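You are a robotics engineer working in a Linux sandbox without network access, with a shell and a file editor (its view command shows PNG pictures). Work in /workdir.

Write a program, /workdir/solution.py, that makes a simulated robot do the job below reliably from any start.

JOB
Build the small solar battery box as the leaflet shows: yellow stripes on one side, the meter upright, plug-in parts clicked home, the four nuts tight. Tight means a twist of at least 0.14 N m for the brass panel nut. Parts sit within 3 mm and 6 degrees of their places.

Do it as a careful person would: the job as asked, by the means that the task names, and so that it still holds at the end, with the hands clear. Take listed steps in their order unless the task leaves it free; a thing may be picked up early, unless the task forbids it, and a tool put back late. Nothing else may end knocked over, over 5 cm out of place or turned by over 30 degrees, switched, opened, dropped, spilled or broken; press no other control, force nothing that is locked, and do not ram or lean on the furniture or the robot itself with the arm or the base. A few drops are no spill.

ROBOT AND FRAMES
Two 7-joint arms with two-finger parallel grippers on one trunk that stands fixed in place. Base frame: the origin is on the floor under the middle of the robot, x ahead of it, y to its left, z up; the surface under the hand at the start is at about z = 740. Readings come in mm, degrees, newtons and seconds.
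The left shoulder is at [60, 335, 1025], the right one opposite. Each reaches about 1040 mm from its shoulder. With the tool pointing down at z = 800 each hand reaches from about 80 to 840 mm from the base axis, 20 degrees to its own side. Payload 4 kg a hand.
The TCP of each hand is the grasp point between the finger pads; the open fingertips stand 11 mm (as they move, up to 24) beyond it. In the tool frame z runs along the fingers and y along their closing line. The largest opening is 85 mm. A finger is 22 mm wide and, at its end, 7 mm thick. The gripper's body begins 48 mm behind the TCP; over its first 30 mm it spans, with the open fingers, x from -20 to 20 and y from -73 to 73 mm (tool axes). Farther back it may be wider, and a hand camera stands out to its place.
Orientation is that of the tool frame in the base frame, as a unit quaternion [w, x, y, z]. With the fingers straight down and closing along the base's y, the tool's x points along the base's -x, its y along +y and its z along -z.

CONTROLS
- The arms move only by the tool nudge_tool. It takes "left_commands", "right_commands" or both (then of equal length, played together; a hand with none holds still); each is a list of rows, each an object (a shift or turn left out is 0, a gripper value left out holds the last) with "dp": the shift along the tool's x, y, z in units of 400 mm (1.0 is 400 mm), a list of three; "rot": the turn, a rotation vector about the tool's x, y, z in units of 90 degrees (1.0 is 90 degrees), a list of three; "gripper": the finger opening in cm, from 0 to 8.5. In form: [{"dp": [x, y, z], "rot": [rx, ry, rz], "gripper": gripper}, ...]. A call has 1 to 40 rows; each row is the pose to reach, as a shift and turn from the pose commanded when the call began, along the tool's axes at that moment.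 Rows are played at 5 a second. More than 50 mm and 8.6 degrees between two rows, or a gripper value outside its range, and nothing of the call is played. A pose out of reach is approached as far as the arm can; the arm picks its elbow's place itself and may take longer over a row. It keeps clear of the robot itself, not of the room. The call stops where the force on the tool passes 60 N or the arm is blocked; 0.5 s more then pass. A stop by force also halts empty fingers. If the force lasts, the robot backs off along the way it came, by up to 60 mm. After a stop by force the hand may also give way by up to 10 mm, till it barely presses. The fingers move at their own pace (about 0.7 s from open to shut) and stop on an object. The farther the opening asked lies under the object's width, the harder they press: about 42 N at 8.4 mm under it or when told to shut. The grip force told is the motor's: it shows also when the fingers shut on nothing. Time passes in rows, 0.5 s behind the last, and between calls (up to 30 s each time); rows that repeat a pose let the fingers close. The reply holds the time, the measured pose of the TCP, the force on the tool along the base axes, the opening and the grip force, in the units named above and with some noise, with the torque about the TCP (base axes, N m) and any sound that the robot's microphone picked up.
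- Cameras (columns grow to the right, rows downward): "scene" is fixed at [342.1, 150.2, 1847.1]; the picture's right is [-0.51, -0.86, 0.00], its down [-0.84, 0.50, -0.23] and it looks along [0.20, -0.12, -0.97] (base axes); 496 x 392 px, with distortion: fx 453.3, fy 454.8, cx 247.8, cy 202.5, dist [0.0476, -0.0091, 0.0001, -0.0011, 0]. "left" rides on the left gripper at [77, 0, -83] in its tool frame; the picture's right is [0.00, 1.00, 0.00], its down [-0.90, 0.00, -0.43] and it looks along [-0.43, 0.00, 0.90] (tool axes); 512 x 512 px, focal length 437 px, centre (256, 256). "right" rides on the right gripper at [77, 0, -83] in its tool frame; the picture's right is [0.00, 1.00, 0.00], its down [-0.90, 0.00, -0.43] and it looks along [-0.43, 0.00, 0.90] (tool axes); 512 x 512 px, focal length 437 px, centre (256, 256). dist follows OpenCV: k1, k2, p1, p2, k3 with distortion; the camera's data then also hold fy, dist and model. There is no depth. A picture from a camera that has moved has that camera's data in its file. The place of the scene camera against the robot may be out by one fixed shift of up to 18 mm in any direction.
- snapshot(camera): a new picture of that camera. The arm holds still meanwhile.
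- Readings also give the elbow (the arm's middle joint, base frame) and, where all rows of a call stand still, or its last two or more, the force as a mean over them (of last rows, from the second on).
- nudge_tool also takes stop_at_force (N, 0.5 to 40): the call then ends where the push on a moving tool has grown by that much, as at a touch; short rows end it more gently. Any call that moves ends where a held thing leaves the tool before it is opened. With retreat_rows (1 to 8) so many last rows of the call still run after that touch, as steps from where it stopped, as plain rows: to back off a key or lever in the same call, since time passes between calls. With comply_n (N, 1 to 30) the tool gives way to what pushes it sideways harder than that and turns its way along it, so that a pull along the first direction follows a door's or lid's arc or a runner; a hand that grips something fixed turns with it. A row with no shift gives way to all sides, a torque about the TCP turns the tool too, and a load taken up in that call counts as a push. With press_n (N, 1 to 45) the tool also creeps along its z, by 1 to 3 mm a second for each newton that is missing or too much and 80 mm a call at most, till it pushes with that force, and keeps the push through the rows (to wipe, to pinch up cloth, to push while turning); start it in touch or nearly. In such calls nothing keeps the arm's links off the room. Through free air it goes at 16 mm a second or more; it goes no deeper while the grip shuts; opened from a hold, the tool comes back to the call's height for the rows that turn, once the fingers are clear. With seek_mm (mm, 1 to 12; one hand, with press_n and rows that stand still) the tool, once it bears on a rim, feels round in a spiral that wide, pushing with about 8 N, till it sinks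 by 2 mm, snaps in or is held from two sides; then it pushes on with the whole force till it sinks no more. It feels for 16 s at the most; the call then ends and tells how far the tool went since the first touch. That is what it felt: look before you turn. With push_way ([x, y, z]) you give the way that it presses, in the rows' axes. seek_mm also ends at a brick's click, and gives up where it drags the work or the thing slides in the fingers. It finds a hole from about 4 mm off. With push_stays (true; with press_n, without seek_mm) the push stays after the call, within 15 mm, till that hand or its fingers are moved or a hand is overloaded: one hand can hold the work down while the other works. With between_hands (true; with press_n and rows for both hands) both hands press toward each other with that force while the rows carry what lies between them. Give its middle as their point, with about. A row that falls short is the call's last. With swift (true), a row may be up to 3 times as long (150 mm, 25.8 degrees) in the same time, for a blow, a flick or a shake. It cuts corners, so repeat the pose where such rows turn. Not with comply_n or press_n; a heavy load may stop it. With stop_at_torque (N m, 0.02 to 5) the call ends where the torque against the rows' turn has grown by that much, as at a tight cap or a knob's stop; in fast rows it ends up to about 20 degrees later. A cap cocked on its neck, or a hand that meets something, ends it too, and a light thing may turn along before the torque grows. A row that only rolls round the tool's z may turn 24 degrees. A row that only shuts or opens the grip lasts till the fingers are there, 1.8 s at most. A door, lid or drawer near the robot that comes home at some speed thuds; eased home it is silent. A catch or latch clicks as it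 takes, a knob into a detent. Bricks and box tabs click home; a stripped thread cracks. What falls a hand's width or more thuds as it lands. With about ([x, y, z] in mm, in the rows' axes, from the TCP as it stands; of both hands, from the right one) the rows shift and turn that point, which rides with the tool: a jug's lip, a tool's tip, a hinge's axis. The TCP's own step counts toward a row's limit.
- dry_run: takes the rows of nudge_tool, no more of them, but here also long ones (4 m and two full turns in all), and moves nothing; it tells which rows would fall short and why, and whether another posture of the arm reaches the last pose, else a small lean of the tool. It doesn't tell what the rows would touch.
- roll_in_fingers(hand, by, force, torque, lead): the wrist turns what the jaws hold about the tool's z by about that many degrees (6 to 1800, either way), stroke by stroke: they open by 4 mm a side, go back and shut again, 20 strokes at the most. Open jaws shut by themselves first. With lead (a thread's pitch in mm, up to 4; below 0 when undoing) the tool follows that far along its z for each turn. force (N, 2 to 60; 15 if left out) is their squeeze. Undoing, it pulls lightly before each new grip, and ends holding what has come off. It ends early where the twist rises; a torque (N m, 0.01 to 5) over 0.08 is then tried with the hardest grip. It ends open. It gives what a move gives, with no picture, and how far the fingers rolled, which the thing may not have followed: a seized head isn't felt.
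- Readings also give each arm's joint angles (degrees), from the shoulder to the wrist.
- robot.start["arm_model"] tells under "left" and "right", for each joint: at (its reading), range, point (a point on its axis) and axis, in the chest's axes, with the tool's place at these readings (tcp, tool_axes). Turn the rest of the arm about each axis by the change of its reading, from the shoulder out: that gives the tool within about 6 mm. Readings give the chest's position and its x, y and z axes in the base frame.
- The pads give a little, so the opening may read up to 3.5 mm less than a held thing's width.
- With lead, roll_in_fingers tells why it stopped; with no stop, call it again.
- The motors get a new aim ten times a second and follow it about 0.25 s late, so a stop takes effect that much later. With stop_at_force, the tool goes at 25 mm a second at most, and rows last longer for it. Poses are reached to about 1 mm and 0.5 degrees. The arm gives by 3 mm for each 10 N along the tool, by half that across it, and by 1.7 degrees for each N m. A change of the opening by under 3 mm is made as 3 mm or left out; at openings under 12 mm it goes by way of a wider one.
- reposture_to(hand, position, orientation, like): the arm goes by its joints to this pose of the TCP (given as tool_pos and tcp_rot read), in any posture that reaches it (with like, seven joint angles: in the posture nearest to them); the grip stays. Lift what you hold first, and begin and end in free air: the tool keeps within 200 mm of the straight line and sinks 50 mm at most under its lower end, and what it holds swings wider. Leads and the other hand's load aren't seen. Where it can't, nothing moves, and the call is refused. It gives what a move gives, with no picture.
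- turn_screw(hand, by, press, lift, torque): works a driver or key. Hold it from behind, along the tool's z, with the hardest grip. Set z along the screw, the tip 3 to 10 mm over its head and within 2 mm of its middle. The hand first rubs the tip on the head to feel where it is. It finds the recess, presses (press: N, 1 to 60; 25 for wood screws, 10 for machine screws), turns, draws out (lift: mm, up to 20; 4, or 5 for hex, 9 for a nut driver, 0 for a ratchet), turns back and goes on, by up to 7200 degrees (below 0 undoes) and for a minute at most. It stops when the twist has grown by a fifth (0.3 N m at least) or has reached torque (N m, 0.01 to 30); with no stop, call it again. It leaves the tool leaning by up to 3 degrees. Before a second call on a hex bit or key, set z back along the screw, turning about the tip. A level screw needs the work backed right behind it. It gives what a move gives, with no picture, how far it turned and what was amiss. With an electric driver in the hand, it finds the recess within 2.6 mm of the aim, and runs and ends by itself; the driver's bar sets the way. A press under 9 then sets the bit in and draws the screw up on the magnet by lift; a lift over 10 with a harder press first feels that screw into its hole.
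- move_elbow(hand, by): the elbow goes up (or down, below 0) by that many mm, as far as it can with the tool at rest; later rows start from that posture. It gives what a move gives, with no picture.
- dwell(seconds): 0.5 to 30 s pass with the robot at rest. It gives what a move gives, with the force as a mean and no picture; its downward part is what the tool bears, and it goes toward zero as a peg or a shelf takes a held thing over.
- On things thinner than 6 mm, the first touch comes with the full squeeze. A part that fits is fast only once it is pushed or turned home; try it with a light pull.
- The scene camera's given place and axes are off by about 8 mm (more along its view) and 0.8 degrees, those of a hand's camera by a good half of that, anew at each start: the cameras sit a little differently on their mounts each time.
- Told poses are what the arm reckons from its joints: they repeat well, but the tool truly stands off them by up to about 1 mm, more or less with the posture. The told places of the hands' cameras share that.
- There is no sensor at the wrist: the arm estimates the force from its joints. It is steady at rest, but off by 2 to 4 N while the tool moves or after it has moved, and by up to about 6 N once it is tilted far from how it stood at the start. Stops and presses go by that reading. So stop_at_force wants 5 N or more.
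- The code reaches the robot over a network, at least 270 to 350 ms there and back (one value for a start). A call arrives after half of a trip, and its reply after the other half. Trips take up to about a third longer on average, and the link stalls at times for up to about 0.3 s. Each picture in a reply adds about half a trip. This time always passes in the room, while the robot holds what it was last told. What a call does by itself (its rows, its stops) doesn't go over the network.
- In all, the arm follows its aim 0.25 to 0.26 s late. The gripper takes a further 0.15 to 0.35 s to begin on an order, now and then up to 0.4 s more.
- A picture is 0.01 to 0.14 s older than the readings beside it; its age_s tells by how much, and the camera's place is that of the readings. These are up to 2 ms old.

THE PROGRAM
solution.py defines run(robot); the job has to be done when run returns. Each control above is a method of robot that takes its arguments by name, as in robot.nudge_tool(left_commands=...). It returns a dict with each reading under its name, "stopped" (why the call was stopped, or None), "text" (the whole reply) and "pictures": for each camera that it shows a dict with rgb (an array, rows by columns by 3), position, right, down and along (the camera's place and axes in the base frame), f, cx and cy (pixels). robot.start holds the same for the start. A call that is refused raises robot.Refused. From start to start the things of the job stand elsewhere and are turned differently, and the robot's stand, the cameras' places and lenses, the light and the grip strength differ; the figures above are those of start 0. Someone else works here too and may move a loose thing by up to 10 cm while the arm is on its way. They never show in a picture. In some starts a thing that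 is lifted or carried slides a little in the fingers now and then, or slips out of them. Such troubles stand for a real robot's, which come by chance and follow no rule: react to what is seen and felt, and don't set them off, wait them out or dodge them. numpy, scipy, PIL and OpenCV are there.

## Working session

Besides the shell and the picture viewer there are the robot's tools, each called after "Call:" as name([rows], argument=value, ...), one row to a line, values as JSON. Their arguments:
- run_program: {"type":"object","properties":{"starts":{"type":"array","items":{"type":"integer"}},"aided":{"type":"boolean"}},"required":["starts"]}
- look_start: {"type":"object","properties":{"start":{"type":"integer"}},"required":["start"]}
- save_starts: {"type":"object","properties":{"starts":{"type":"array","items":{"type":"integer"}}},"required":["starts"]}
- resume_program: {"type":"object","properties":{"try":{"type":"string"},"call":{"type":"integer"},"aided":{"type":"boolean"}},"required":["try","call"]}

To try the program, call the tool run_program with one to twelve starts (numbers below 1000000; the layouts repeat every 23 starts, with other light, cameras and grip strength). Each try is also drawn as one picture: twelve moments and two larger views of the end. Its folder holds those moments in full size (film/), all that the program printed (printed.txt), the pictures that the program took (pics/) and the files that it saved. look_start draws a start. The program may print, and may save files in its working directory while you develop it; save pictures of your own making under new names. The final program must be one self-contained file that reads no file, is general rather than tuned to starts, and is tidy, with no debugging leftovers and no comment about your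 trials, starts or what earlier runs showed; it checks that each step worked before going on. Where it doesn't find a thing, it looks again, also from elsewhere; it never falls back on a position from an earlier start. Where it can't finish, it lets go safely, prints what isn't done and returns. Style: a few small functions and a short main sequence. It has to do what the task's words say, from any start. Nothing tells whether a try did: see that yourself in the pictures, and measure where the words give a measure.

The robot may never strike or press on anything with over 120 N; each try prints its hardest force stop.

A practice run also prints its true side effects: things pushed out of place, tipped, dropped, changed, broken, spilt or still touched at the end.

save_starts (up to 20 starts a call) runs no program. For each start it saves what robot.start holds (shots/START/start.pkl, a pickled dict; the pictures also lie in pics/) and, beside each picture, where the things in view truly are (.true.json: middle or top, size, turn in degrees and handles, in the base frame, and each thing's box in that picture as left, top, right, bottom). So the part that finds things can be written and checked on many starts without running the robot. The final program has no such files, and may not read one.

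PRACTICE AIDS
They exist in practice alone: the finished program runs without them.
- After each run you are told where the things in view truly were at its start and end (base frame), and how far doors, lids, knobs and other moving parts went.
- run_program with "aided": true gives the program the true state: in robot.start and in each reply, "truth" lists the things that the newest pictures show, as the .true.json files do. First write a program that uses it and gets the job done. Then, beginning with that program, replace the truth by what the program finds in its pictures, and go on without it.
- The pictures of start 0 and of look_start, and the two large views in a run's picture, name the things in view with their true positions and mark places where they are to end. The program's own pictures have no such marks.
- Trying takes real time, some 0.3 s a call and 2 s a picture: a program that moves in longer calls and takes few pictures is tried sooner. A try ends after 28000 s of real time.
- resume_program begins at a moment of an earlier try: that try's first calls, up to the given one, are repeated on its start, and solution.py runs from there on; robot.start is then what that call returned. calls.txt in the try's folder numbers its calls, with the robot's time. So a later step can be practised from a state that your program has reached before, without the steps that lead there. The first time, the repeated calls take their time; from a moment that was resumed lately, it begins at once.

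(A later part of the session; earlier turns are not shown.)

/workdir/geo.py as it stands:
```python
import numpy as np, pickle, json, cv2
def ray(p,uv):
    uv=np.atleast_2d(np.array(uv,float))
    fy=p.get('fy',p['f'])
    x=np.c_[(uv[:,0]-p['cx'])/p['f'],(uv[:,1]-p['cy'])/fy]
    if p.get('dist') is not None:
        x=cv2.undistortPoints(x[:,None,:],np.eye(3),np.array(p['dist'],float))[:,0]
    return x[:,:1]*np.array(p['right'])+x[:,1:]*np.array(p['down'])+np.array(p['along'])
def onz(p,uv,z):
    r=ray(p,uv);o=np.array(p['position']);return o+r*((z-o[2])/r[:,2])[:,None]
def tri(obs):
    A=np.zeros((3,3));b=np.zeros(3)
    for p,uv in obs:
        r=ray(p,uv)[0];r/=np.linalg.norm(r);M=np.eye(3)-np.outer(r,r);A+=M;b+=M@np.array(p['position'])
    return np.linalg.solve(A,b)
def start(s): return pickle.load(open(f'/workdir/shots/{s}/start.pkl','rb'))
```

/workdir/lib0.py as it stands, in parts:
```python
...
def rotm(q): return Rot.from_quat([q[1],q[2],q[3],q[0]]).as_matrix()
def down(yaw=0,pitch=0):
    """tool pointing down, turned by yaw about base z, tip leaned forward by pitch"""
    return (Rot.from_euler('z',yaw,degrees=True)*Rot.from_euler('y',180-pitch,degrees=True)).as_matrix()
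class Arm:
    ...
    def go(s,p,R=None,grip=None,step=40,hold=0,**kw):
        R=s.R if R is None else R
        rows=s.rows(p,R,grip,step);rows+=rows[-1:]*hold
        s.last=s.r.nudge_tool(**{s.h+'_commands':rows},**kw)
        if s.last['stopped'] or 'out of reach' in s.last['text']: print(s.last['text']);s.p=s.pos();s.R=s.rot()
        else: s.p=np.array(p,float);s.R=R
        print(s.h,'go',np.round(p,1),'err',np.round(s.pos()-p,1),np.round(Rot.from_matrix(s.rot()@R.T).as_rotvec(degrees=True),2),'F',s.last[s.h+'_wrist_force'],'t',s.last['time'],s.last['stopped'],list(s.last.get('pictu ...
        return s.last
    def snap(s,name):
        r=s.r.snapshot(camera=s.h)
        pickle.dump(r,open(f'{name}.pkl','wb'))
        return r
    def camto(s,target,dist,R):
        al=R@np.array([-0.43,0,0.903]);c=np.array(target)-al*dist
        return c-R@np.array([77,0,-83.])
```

View /workdir/pics/all.png

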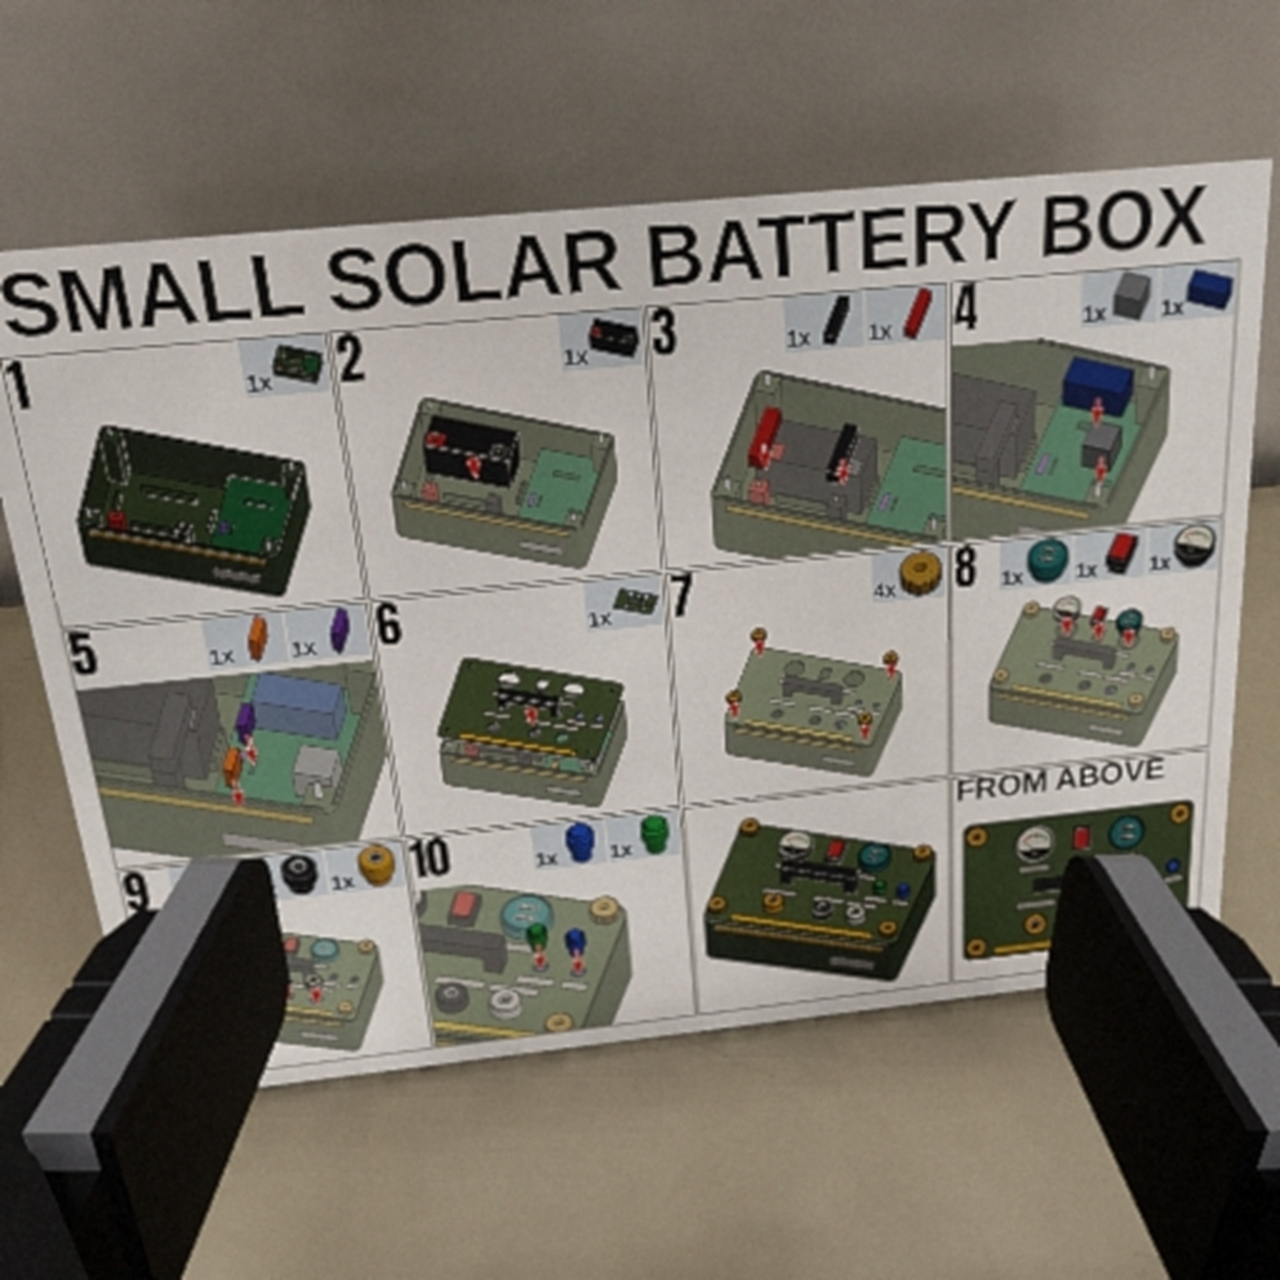

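View /workdir/pics/row0.png

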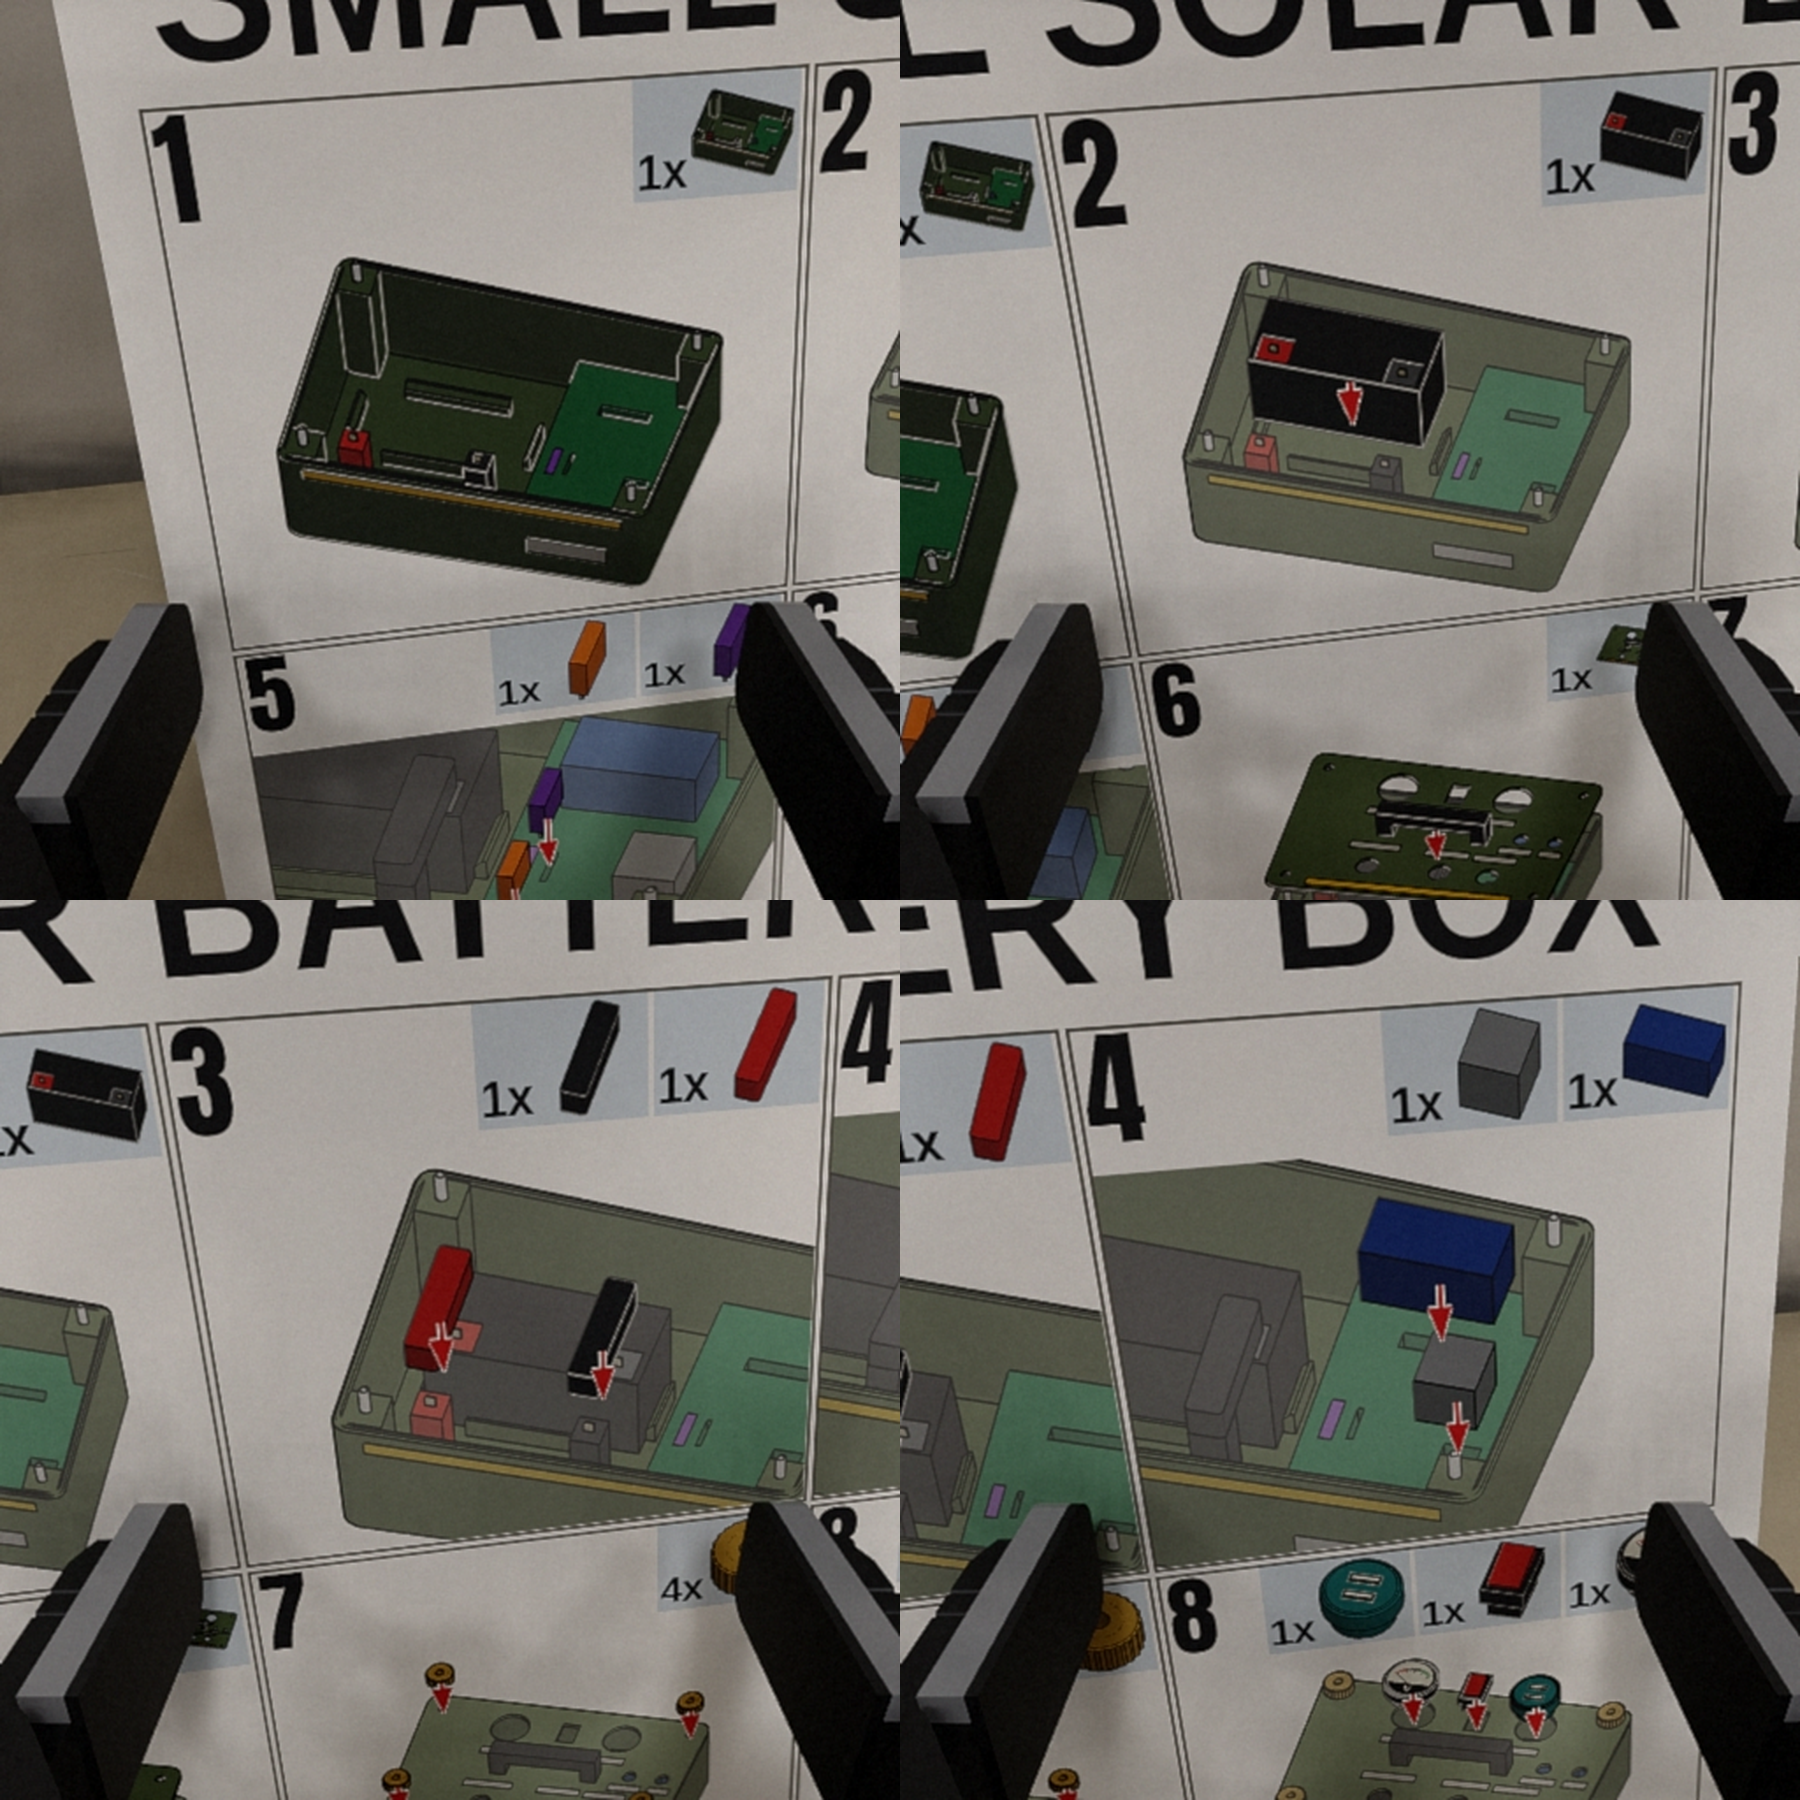

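View /workdir/pics/row2.png

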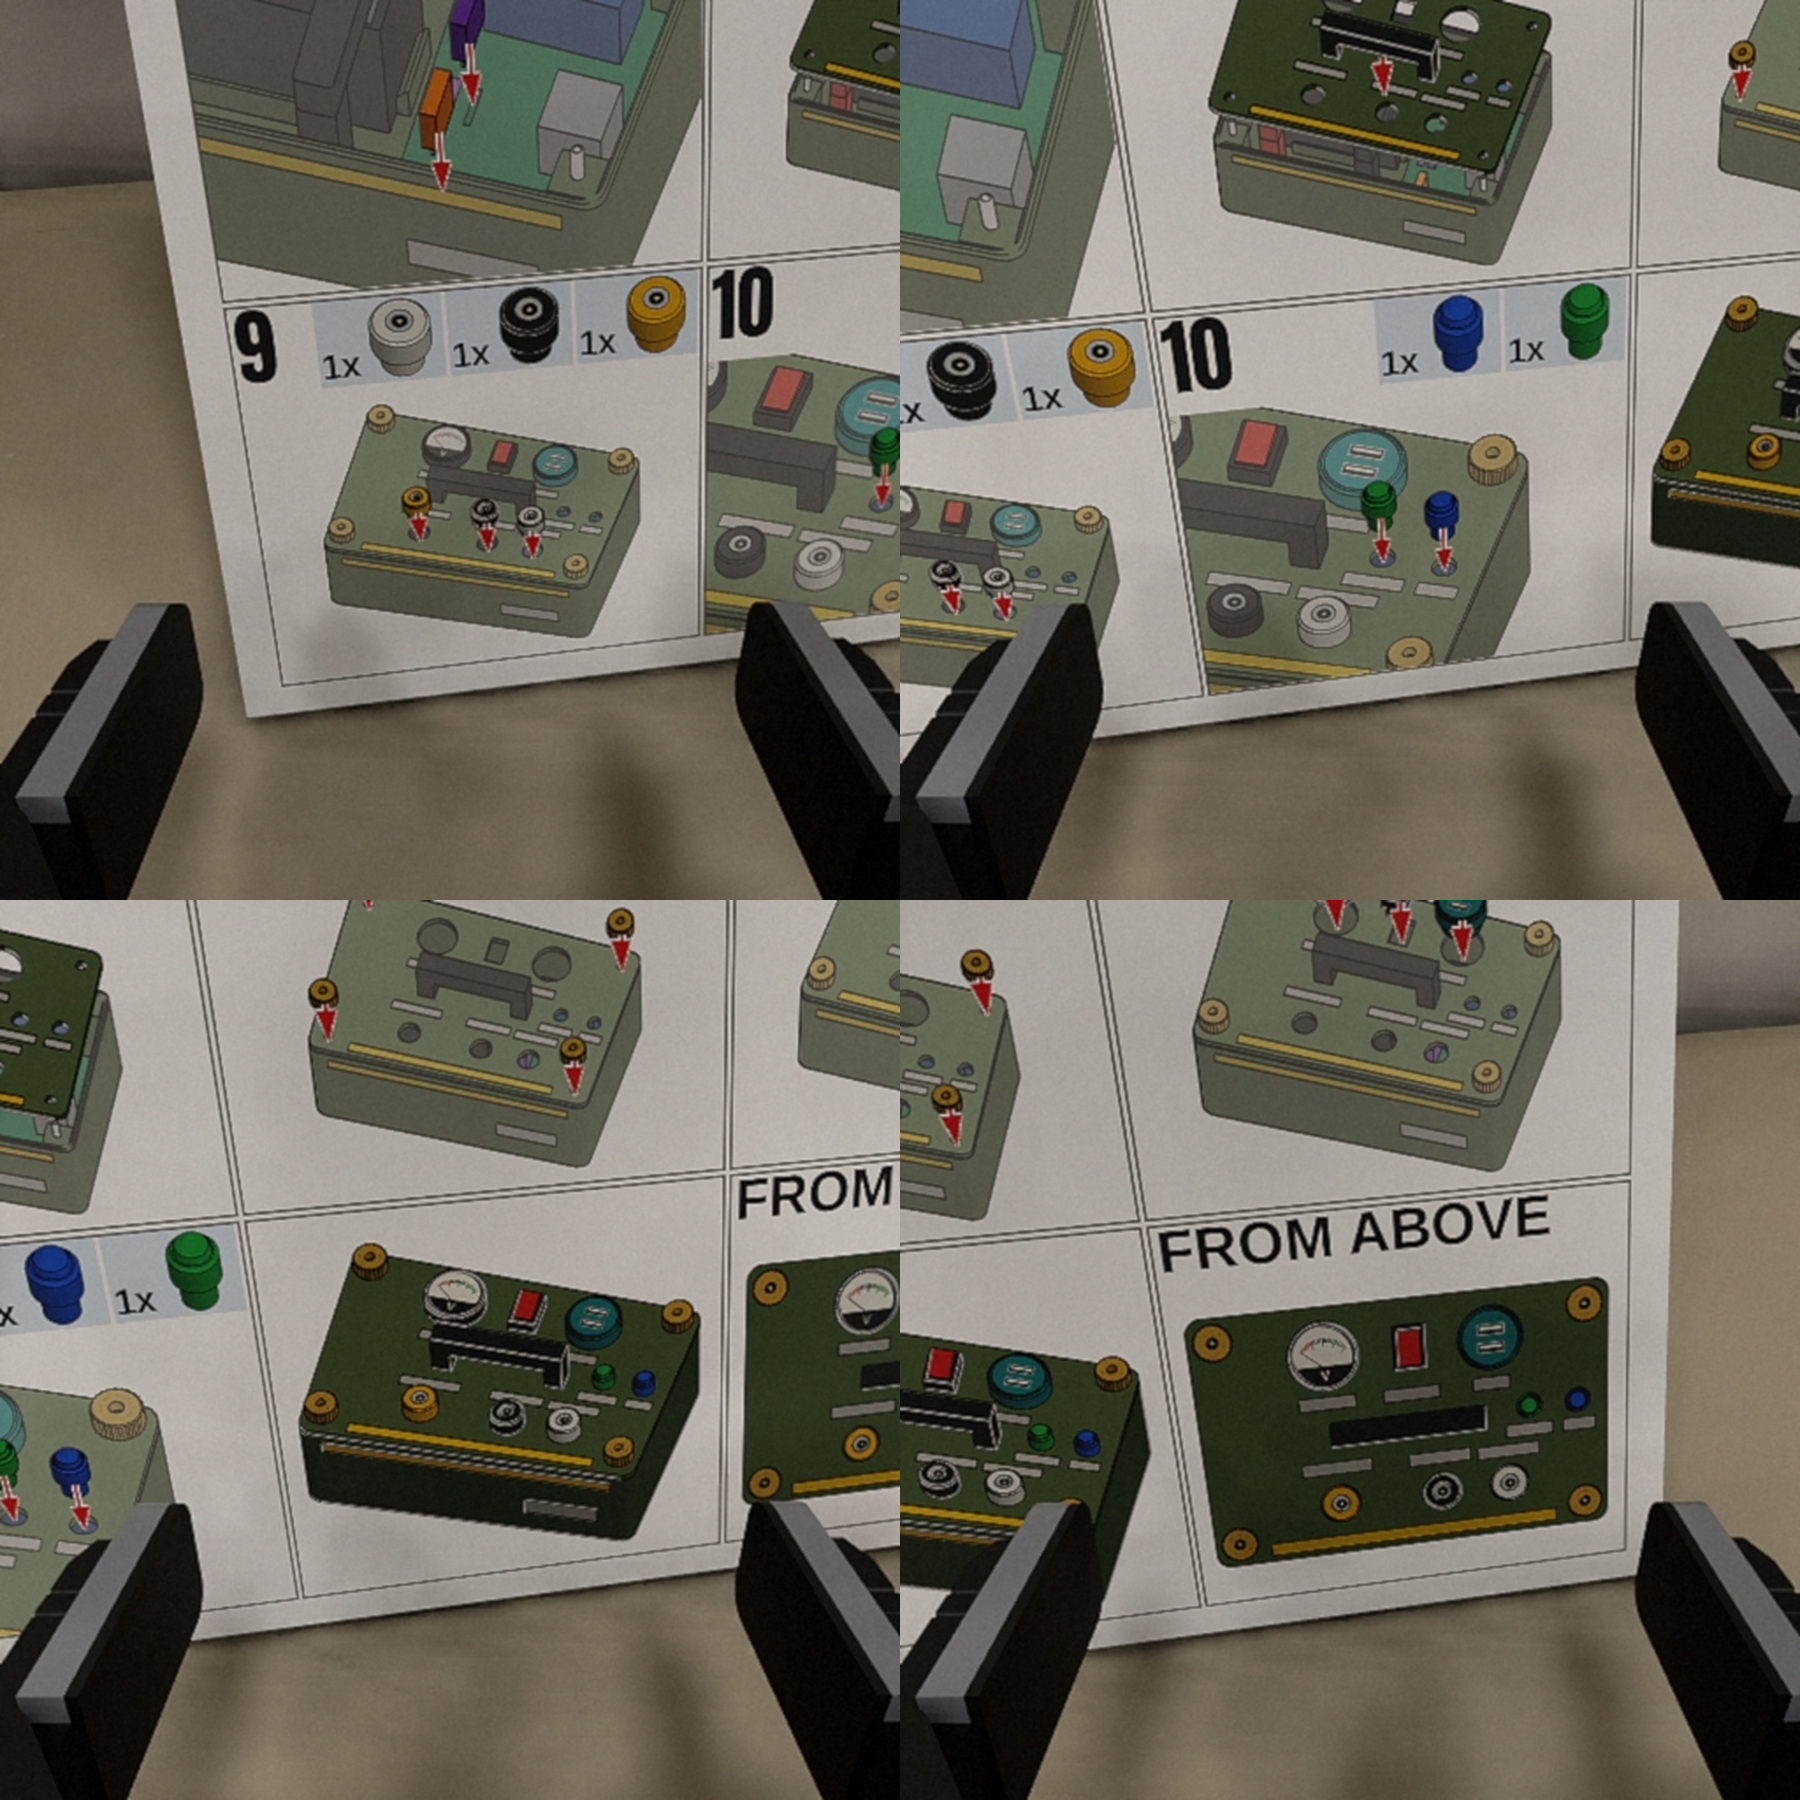

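```bash
cd /workdir
cat > tail.py <<'E'
def Rz(a): return Rot.from_euler('z',a,degrees=True).as_matrix()
def run(robot):
    L=Arm(robot,'left');Rr=Arm(robot,'right')
    Rr.go([450,-400,1050])
    ex=np.array([.208,-.978,0]);ey=np.array([.978,.208,0])
    n=[0]
    def shot(A,tag):
        A.snap(f'{A.h[0]}{n[0]:02d}_{tag}');n[0]+=1
    H=np.array([663,86,800.]);P=np.array([625,352,743.])
    # roll views over the panel
    for yaw in (12,72,132,180):
        L.go([620,340,880],down(yaw),hold=1);shot(L,'roll')
    R=down(6,25)@Rz(-179)
    L.go(L.camto(P,250,R),R,hold=1);shot(L,'ptop')
    for u in (-55,55):
        L.go(L.camto(P+u*ex-10*ey,180,R),R,hold=1);shot(L,'ptop')
    L.go(L.p+[0,0,100])
    L.go(L.camto([473,389,798],170,R),R,hold=1);shot(L,'btop')
    L.go(L.camto([480,262,755],220,R),R,hold=1);shot(L,'ltop')
    L.go(L.p+[0,0,100])
    L.go(L.camto(H,260,R),R,hold=1);shot(L,'htop')
    for u,v in ((-50,-25),(-50,20),(60,20),(60,-35)):
        L.go(L.camto(H+u*ex+v*ey,195,R),R,hold=1);shot(L,'htop')
    L.go([600,150,920],down(150))
    L.go([630,110,900],down(102),hold=1);shot(L,'hside')
    L.go([640,90,900],down(12),hold=1);shot(L,'hside')
    L.go([640,90,900],down(-30),hold=1);shot(L,'hside')
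    L.go([600,340,880],down(12,20),hold=1);shot(L,'pside')
    L.go([480,340,860],down(12,10),hold=1);shot(L,'bside')
    for g in (60,40,20,0):
        L.go(L.p,grip=g,hold=4);shot(L,'fing')
    L.go([450,400,1000],down(0),grip=85)
    T=np.array([672,-172,770.])
    Rr.go([660,-180,900],down(9),hold=1);shot(Rr,'roll')
    for yaw in (69,129,180):
        Rr.go([660,-180,900],down(yaw),hold=1);shot(Rr,'roll')
    R=down(9,25)@Rz(-175)
    Rr.go(Rr.camto(T,290,R),R,hold=1);shot(Rr,'ttop')
    for u,v in ((-50,-50),(-50,40),(50,40),(50,-50)):
        Rr.go(Rr.camto(T+u*ex+v*ey,175,R),R,hold=1);shot(Rr,'ttop')
    Rr.go([660,-180,900],down(100))
    for u,v in ((-50,-50),(-50,50),(50,50),(50,-50)):
        Rr.go(T+u*ex+v*ey+[0,0,70],down(9,25),hold=1);shot(Rr,'tside')
E
cat lib0.py tail.py > solution.py
```

```text
(no output)
```

Call:
run_program(starts=[0])

```text
start 0: the program ran to its end; ended at 104 s after 78 calls; force stops 0; side effects: none; picture: runs/006_start0/film.png
truly, at the start (base frame, mm): green project housing middle [663.0, 86.0, 785.0], turned -78.0 degrees; small lead battery middle [473.0, 389.0, 769.0], turned -78.0 degrees; green top panel middle [625.0, 352.0, 757.0], turned -84.0 degrees; red terminal link middle [449.0, 296.0, 747.0], turned -148.0 degrees; black terminal link middle [512.0, 230.0, 747.0], turned 106.0 degrees; plug-in charge controller middle [686.0, -96.0, 768.0], turned -81.0 degrees; cut-off relay middle [776.0, -265.0, 766.0], turned -81.0 degrees; purple blade fuse middle [646.0, -204.0, 764.0], turned -81.0 degrees; orange blade fuse middle [628.0, -85.0, 764.0], turned -81.0 degrees; brass panel nut middle [574.0, -93.0, 765.0], turned -81.0 degrees; brass panel nut middle [584.0, -153.0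, 765.0], turned -81.0 degrees; brass panel nut middle [593.0, -212.0, 765.0], turned -81.0 degrees; brass panel nut middle [602.0, -271.0, 765.0], turned -81.0 degrees; round volt meter middle [746.0, -72.0, 757.0], turned -81.0 degrees; teal usb insert middle [757.0, -141.0, 757.0], turned -81.0 degrees; red rocker insert middle [767.0, -207.0, 759.0], turned -81.0 degrees
truly, at the end (base frame, mm): green project housing middle [663.0, 86.0, 785.0], turned -78.0 degrees; small lead battery middle [473.0, 389.0, 769.0], turned -78.0 degrees; green top panel middle [625.0, 352.0, 757.0], turned -84.0 degrees; red terminal link middle [449.0, 296.0, 747.0], turned -148.0 degrees; black terminal link middle [512.0, 230.0, 747.0], turned 106.0 degrees; plug-in charge controller middle [686.0, -96.0, 768.0], turned -81.0 degrees; cut-off relay middle [776.0, -265.0, 766.0], turned -81.0 degrees; purple blade fuse middle [646.0, -204.0, 764.0], turned -81.0 degrees; orange blade fuse middle [628.0, -85.0, 764.0], turned -81.0 degrees; brass panel nut middle [574.0, -93.0, 765.0], turned -81.0 degrees; brass panel nut middle [584.0, -153.0, 765.0], turned -81.0 degrees; brass panel nut middle [593.0, -212.0, 765.0], turned -81.0 degrees; brass panel nut middle [602.0, -271.0, 765.0], turned -81.0 degrees; round volt meter middle [746.0, -72.0, 757.0], turned -81.0 degrees; teal usb insert middle [757.0, -141.0, 757.0], turned -81.0 degrees; red rocker insert middle [767.0, -207.0, 759.0], turned -81.0 degrees
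90.2 None []
time: 91.8
left_tool_pos: [450.2, 399.8, 1000.1]
left_tcp_rot: [0.002, -0.001, 1.0, -0.001]
left_wrist_force: [0.2, -0.6, -0.6]
left_moment: [0.13, -0.14, -0.08]
left_finger_gap: 85.2
left_finger_force: 0.2
left_joint angles: [-43.0, 19.9, -43.9, 97.3, 14.6, 68.5, 175.4]
left_elbow: [157.1, 430.1, 1422.0]
right_tool_pos: [658.7, -181.8, 899.0]
right_tcp_rot: [-0.002, -0.379, 0.926, 0.0]
right_wrist_force: [0.2, -0.5, 1.4]
right_moment: [0.11, 0.06, 0.08]
right_finger_gap: 85.2
right_finger_force: 0.1
right_joint angles: [-8.8, 80.0, -105.4, 56.7, 89.9, 108.5, 175.2]
right_elbow: [465.9, -405.9, 1104.1]
right hand out of reach, approached as far as the arm can: row 1 (row 1: joint 7 at its end (1 is at the shoulder); short by 6.0 mm and 8.0 degrees)
right joints allow a turn about the tool's z of: [350.0, 0.0]
chest position: [0.0, -0.2, 1024.7]
chest axes: [[1.0, 0.0, 0.0], [0.0, 1.0, 0.0], [0.0, 0.0, 1.0]]
right go [ 600.6 -236.4  837.3] err [58.1 54.6 61.7] [  27.9    15.78 -136.79] F [0.2, -0.5, 1.4] t 91.8 None []
time: 93.5
left_tool_pos: [450.2, 399.8, 1000.1]
left_tcp_rot: [0.002, -0.001, 1.0, -0.001]
left_wrist_force: [0.3, -0.7, -0.6]
left_moment: [0.14, -0.14, -0.08]
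left_finger_gap: 85.2
left_finger_force: 0.0
left_joint angles: [-43.0, 19.9, -43.9, 97.3, 14.6, 68.5, 175.4]
left_elbow: [157.1, 430.1, 1422.0]
right_tool_pos: [658.7, -181.8, 899.0]
right_tcp_rot: [-0.002, -0.379, 0.926, 0.0]
right_wrist_force: [0.2, -0.5, 1.4]
right_moment: [0.11, 0.05, 0.08]
right_finger_gap: 85.2
right_finger_force: 0.0
right_joint angles: [-8.8, 80.0, -105.4, 56.7, 89.9, 108.5, 175.2]
right_elbow: [465.9, -405.9, 1104.1]
right hand out of reach, approached as far as the arm can: row 1 (row 1: joint 7 at its end (1 is at the shoulder); short by 0.0 mm and 8.0 degrees)
right joints allow a turn about the tool's z of: [350.0, 0.0]
chest position: [0.0, -0.2, 1024.7]
chest axes: [[1.0, 0.0, 0.0], [0.0, 1.0, 0.0], [0.0, 0.0, 1.0]]
right go [ 660 -180  900] err [-1.3 -1.8 -1. ] [ -0.18   0.15 -55.48] F [0.2, -0.5, 1.4] t 93.5 None []
right go [ 612.7 -133.5  840. ] err [ 0.2 -0.2 -0.7] [ 0.07 -0.25  0.29] F [0.5, 0.7, 0.7] t 96.0 None []
right go [ 710.5 -112.7  840. ] err [-0.1  0.1 -0.1] [ 0.07 -0.14  0.29] F [0.0, 0.9, 2.1] t 98.2 None []
right go [ 731.3 -210.5  840. ] err [ 0.7 -0.1  0.4] [ 0.07 -0.25  0.29] F [-0.9, -0.6, 0.2] t 100.7 None []
right go [ 633.5 -231.3  840. ] err [ 0.5 -0.4 -0.3] [ 0.07 -0.25  0.29] F [0.6, 0.0, 1.9] t 103.1 None []
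```

```bash
cd /workdir; grep -E "go \[|out of reach" runs/006_start0/printed.txt | cut -c1-150; python3 -c "
import pickle,glob
for f in sorted(glob.glob('runs/006_start0/*.pkl')):
    d=pickle.load(open(f,'rb'));h='left' if f.split('/')[-1][0]=='l' else 'right'
    print(f.split('/')[-1],d[h+'_joint angles'],d[h+'_finger_gap'])
print(d.keys()); print({k:v for k,v in d['pictures']['right'].items() if k!='rgb'}, d['right_tool_pos'],d['right_tcp_rot'])
"
```

```text
right go [ 450 -400 1050] err [-0.2  0.3  0.8] [ 0.23 -0.23  0.11] F [2.2, 1.4, 0.3] t 1.8 None []
left go [620 340 880] err [-0.1  0.1 -0.2] [0.09 0.24 0.06] F [-0.3, -0.1, 0.3] t 4.8 None []
left go [620 340 880] err [ 0.2 -0.1 -0.4] [-0.07  0.09 -0.14] F [0.0, 0.7, 0.2] t 8.2 None []
left go [620 340 880] err [-0.4 -0.1 -0.2] [ 0.09  0.21 -0.16] F [-0.1, -0.4, -0.6] t 11.4 None []
left go [620 340 880] err [-0.2 -0.6  0.3] [-0.23  0.11  0.  ] F [-0.3, 0.3, -2.1] t 14.4 None []
left go [592.5 348.1 885.3] err [-0.8 -0.4  0.4] [0.07 0.13 0.06] F [0.7, -1.8, -1.3] t 16.9 None []
left go [570.7 400.2 815.3] err [-0.8  0.5 -0.5] [-0.06 -0.01  0.15] F [1.0, -0.9, -0.1] t 19.1 None []
left go [593.6 292.6 815.3] err [ 0.1  0.1 -0.1] [ 0.05 -0.    0.18] F [1.5, 0.0, -2.2] t 21.3 None []
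left go [593.6 292.6 915.3] err [-0.4  0.4 -0.1] [-0.03 -0.01  0.04] F [-0.2, -0.7, -1.8] t 23.6 None []
left go [439.8 385.6 860.3] err [-0.4  0.2  0.6] [-0.05 -0.12  0.15] F [0.5, -1.0, -0.1] t 25.8 None []
left go [447.3 258.3 867.3] err [-0.2  0.1 -0.2] [ 0.05 -0.    0.18] F [1.0, 0.4, -0.9] t 28.4 None []
left go [447.3 258.3 967.3] err [0.  0.  0.2] [-0.17 -0.12  0.13] F [1.2, 1.1, -2.2] t 30.5 None []
left go [630.6  82.  952.3] err [ 0.4 -0.3 -0.3] [-0.01 -0.01 -0.07] F [-0.3, -0.6, -1.6] t 33.1 None []
left go [595.2 126.1 887.3] err [-0.2 -0.  -0.4] [-0.03 -0.12  0.04] F [0.4, -0.9, -0.9] t 35.4 None []
left go [639.2 135.5 887.3] err [-0.   0.  -0.7] [-0.01 -0.01 -0.07] F [0.0, -1.2, -1.2] t 37.5 None []
left go [662.1  27.9 887.3] err [-0.5 -0.2 -0.4] [-0.03 -0.01  0.04] F [-0.5, 0.6, -1.4] t 39.8 None []
left go [608.3  16.5 887.3] err [-0.6 -0.1 -0.8] [-0.   -0.12 -0.07] F [1.4, -1.1, -0.3] t 41.8 None []
left go [600 150 920] err [-0.6  0.2 -0.5] [-0.   -0.   -0.27] F [0.2, -0.2, -0.7] t 44.5 None []
left go [630 110 900] err [ 0.  -0.2  0. ] [-0.14 -0.18 -0.07] F [-1.2, -0.5, -0.4] t 47.0 None []
left go [640  90 900] err [ 0.  -0.2  0.1] [-0.23 -0.02 -0.07] F [-0.4, -0.3, -0.9] t 51.1 None []
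left go [640  90 900] err [ 0.1  0.  -0.5] [ 0.    0.   -0.13] F [0.5, 0.1, -1.2] t 54.0 None []
left go [600 340 880] err [-0.6 -0.1  0. ] [-0.08 -0.28 -0.13] F [0.5, -1.9, -0.6] t 57.2 None []
left go [480 340 860] err [-0.9 -0.2  0. ] [-0.12  0.07 -0.14] F [1.0, -1.3, -0.8] t 59.6 None []
left go [480. 340. 860.] err [-0.6 -0.1 -0.1] [-0.12  0.07 -0.14] F [1.0, -1.4, -0.9] t 62.5 None []
left go [480. 340. 860.] err [-0.6 -0.1 -0.1] [-0.12  0.07 -0.14] F [1.0, -1.3, -0.9] t 65.4 None []
left go [480. 340. 860.] err [-0.6 -0.1 -0.1] [-0.12  0.07 -0.14] F [0.9, -1.3, -0.9] t 68.5 None []
left go [480. 340. 860.] err [-0.6 -0.1 -0.1] [-0.12  0.07 -0.14] F [0.8, -1.3, -0.9] t 71.3 None []
left go [ 450  400 1000] err [ 0.4 -0.1  0.4] [-0.11 -0.34  0.11] F [0.2, -1.2, -1.7] t 73.7 None []
right go [ 660 -180  900] err [ 0.4  0.5 -0.1] [0.22 0.13 0.06] F [1.1, -1.4, 1.2] t 76.7 None []
right hand out of reach, approached as far as the arm can: row 6 (row 6: joint 7 at its end (1 is at the shoulder); short by 0.0 mm and 10.0 degrees)
right go [ 660 -180  900] err [ 0.1  0.  -0.3] [  0.03   0.16 -24.48] F [0.8, -0.7, 2.1] t 79.9 None []
right hand out of reach, approached as far as the arm can: row 1 (row 1: joint 7 at its end (1 is at the shoulder); short by 0.0 mm and 8.0 degrees)
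right go [ 660 -180  900] err [-0.1  0.1  0.1] [-6.000e-02  1.700e-01 -8.448e+01] F [0.8, -0.7, 2.1] t 81.6 None []
right hand out of reach, approached as far as the arm can: row 1 (row 1: joint 7 at its end (1 is at the shoulder); short by 0.0 mm and 8.0 degrees)
right go [ 660 -180  900] err [-0.1  0.1  0. ] [  -0.15    0.15 -135.48] F [0.8, -0.8, 2.2] t 83.3 None []
right hand out of reach, approached as far as the arm can: row 1 (row 1: joint 7 at its end (1 is at the shoulder); short by 4.0 mm and 8.0 degrees)
right go [ 640.5 -181.2  952.2] err [ 18.8   0.4 -52.3] [  27.9    15.78 -136.79] F [0.2, -1.0, 0.9] t 85.0 None []
right hand out of reach, approached as far as the arm can: row 1 (row 1: joint 7 at its end (1 is at the shoulder); short by 6.0 mm and 8.0 degrees)
right go [ 579.8 -138.6  837.3] err [ 78.7 -43.2  61.8] [  27.9    15.78 -136.79] F [0.2, -0.5, 1.4] t 86.7 None []
right hand out of reach, approached as far as the arm can: row 1 (row 1: joint 7 at its end (1 is at the shoulder); short by 5.0 mm and 8.0 degrees)
right go [ 667.8 -119.8  837.3] err [ -9.1 -62.   61.7] [  27.9    15.78 -136.79] F [0.2, -0.5, 1.4] t 88.4 None []
right hand out of reach, approached as far as the arm can: row 1 (row 1: joint 7 at its end (1 is at the shoulder); short by 4.0 mm and 8.0 degrees)
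right go [ 688.6 -217.6  837.3] err [-29.9  35.8  61.7] [  27.9    15.78 -136.79] F [0.2, -0.5, 1.4] t 90.2 None []
right hand out of reach, approached as far as the arm can: row 1 (row 1: joint 7 at its end (1 is at the shoulder); short by 6.0 mm and 8.0 degrees)
right go [ 600.6 -236.4  837.3] err [58.1 54.6 61.7] [  27.9    15.78 -136.79] F [0.2, -0.5, 1.4] t 91.8 None []
right hand out of reach, approached as far as the arm can: row 1 (row 1: joint 7 at its end (1 is at the shoulder); short by 0.0 mm and 8.0 degrees)
right go [ 660 -180  900] err [-1.3 -1.8 -1. ] [ -0.18   0.15 -55.48] F [0.2, -0.5, 1.4] t 93.5 None []
right go [ 612.7 -133.5  840. ] err [ 0.2 -0.2 -0.7] [ 0.07 -0.25  0.29] F [0.5, 0.7, 0.7] t 96.0 None []
right go [ 710.5 -112.7  840. ] err [-0.1  0.1 -0.1] [ 0.07 -0.14  0.29] F [0.0, 0.9, 2.1] t 98.2 None []
right go [ 731.3 -210.5  840. ] err [ 0.7 -0.1  0.4] [ 0.07 -0.25  0.29] F [-0.9, -0.6, 0.2] t 100.7 None []
right go [ 633.5 -231.3  840. ] err [ 0.5 -0.4 -0.3] [ 0.07 -0.25  0.29] F [0.6, 0.0, 1.9] t 103.1 None []Traceback (most recent call last):
  File "<string>", line 5, in <module>
    print(f.split('/')[-1],d[h+'_joint angles'],d[h+'_finger_gap'])
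                           ~^^^^^^^^^^^^^^^^^^^
KeyError: 'left_joint angles'
```

```bash
cd /workdir; python3 -c "
import pickle,glob,numpy as np
from lib0 import rotm
from geo import start
np.set_printoptions(precision=4,suppress=True)
d=pickle.load(open('runs/006_start0/l00_roll.pkl','rb'))
print(d.keys()); print({k:v for k,v in d['pictures']['left'].items() if k!='rgb'})
for h in ('left','right'):
  T=[];M=[];F=[]
  for s in range(23):
    d=start(s);p=d['pictures'][h];R=rotm(d[h+'_tcp_rot'])
    T.append(R.T@(p['position']-np.array(d[h+'_tool_pos'])));M.append(R.T@np.c_[p['right'],p['down'],p['along']]);F.append((p['f'],p['cx'],p['cy'],p.get('dist')))
  print(np.mean(T,0),np.std(T,0));print(np.mean(M,0));print(np.std(M,0));print(F)
print([ (start(s)['pictures']['scene']['f'],start(s)['pictures']['scene']['rgb'].shape) for s in range(23)])
from PIL import Image
fs=sorted(glob.glob('runs/006_start0/l*top.pkl'))
print(fs)
W=Image.new('RGB',(512*3,512*2))
for i,f in enumerate([fs[k] for k in (0,3,4,5,6,9)]): W.paste(Image.fromarray(pickle.load(open(f,'rb'))['pictures']['left']['rgb']),((i%3)*512,(i//3)*512))
W.save('pics/m.png')
"
```

```text
dict_keys(['stopped', 'text', 'taken', 'pictures'])
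{'position': array([545. , 322.6, 963.3]), 'right': array([-0.2103,  0.9777,  0.0011]), 'down': array([0.8837, 0.1895, 0.4279]), 'along': array([ 0.4182,  0.091 , -0.9038]), 'f': 437.3, 'cx': 256.0, 'cy': 256.0, 'age_s': 0.033}
[ 76.8277   0.0968 -83.1812] [0.609  0.599  0.1762]
[[ 0.0001 -0.9027 -0.4304]
 [ 1.      0.0001 -0.    ]
 [ 0.0001 -0.4304  0.9027]]
[[0.0011 0.0003 0.0007]
 [0.     0.0011 0.0009]
 [0.0009 0.0007 0.0003]]
[(437.3, 256.0, 256.0, None), (437.3, 256.0, 256.0, None), (437.3, 256.0, 256.0, None), (437.3, 256.0, 256.0, None), (437.3, 256.0, 256.0, None), (437.3, 256.0, 256.0, None), (437.3, 256.0, 256.0, None), (437.3, 256.0, 256.0, None), (437.3, 256.0, 256.0, None), (437.3, 256.0, 256.0, None), (437.3, 256.0, 256.0, None), (437.3, 256.0, 256.0, None), (437.3, 256.0, 256.0, None), (437.3, 256.0, 256.0, None), (437.3, 256.0, 256.0, None), (437.3, 256.0, 256.0, None), (437.3, 256.0, 256.0, None), (437.3, 256.0, 256.0, None), (437.3, 256.0, 256.0, None), (437.3, 256.0, 256.0, None), (437.3, 256.0, 256.0, None), (437.3, 256.0, 256.0, None), (437.3, 256.0, 256.0, None)]
[ 76.777   -0.0866 -83.0083] [0.4878 0.5088 0.5066]
[[ 0.0002 -0.9026 -0.4305]
 [ 1.      0.0002 -0.    ]
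 [ 0.0001 -0.4305  0.9026]]
[[0.0009 0.0004 0.0008]
 [0.     0.001  0.0009]
 [0.001  0.0008 0.0004]]
[(437.3, 256.0, 256.0, None), (437.3, 256.0, 256.0, None), (437.3, 256.0, 256.0, None), (437.3, 256.0, 256.0, None), (437.3, 256.0, 256.0, None), (437.3, 256.0, 256.0, None), (437.3, 256.0, 256.0, None), (437.3, 256.0, 256.0, None), (437.3, 256.0, 256.0, None), (437.3, 256.0, 256.0, None), (437.3, 256.0, 256.0, None), (437.3, 256.0, 256.0, None), (437.3, 256.0, 256.0, None), (437.3, 256.0, 256.0, None), (437.3, 256.0, 256.0, None), (437.3, 256.0, 256.0, None), (437.3, 256.0, 256.0, None), (437.3, 256.0, 256.0, None), (437.3, 256.0, 256.0, None), (437.3, 256.0, 256.0, None), (437.3, 256.0, 256.0, None), (437.3, 256.0, 256.0, None), (437.3, 256.0, 256.0, None)]
[(453.3, (392, 496, 3)), (534.0, (392, 496, 3)), (470.3, (392, 496, 3)), (422.2, (392, 496, 3)), (522.1, (392, 496, 3)), (429.4, (392, 496, 3)), (491.6, (392, 496, 3)), (474.2, (392, 496, 3)), (502.5, (392, 496, 3)), (466.0, (392, 496, 3)), (403.4, (392, 496, 3)), (494.7, (392, 496, 3)), (404.2, (392, 496, 3)), (443.9, (392, 496, 3)), (404.4, (392, 496, 3)), (456.5, (392, 496, 3)), (424.5, (392, 496, 3)), (534.0, (392, 496, 3)), (425.6, (392, 496, 3)), (444.8, (392, 496, 3)), (534.0, (392, 496, 3)), (467.1, (392, 496, 3)), (421.5, (392, 496, 3))]
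['runs/006_start0/l04_ptop.pkl', 'runs/006_start0/l05_ptop.pkl', 'runs/006_start0/l06_ptop.pkl', 'runs/006_start0/l07_btop.pkl', 'runs/006_start0/l08_ltop.pkl', 'runs/006_start0/l09_htop.pkl', 'runs/006_start0/l10_htop.pkl', 'runs/006_start0/l11_htop.pkl', 'runs/006_start0/l12_htop.pkl', 'runs/006_start0/l13_htop.pkl']
```

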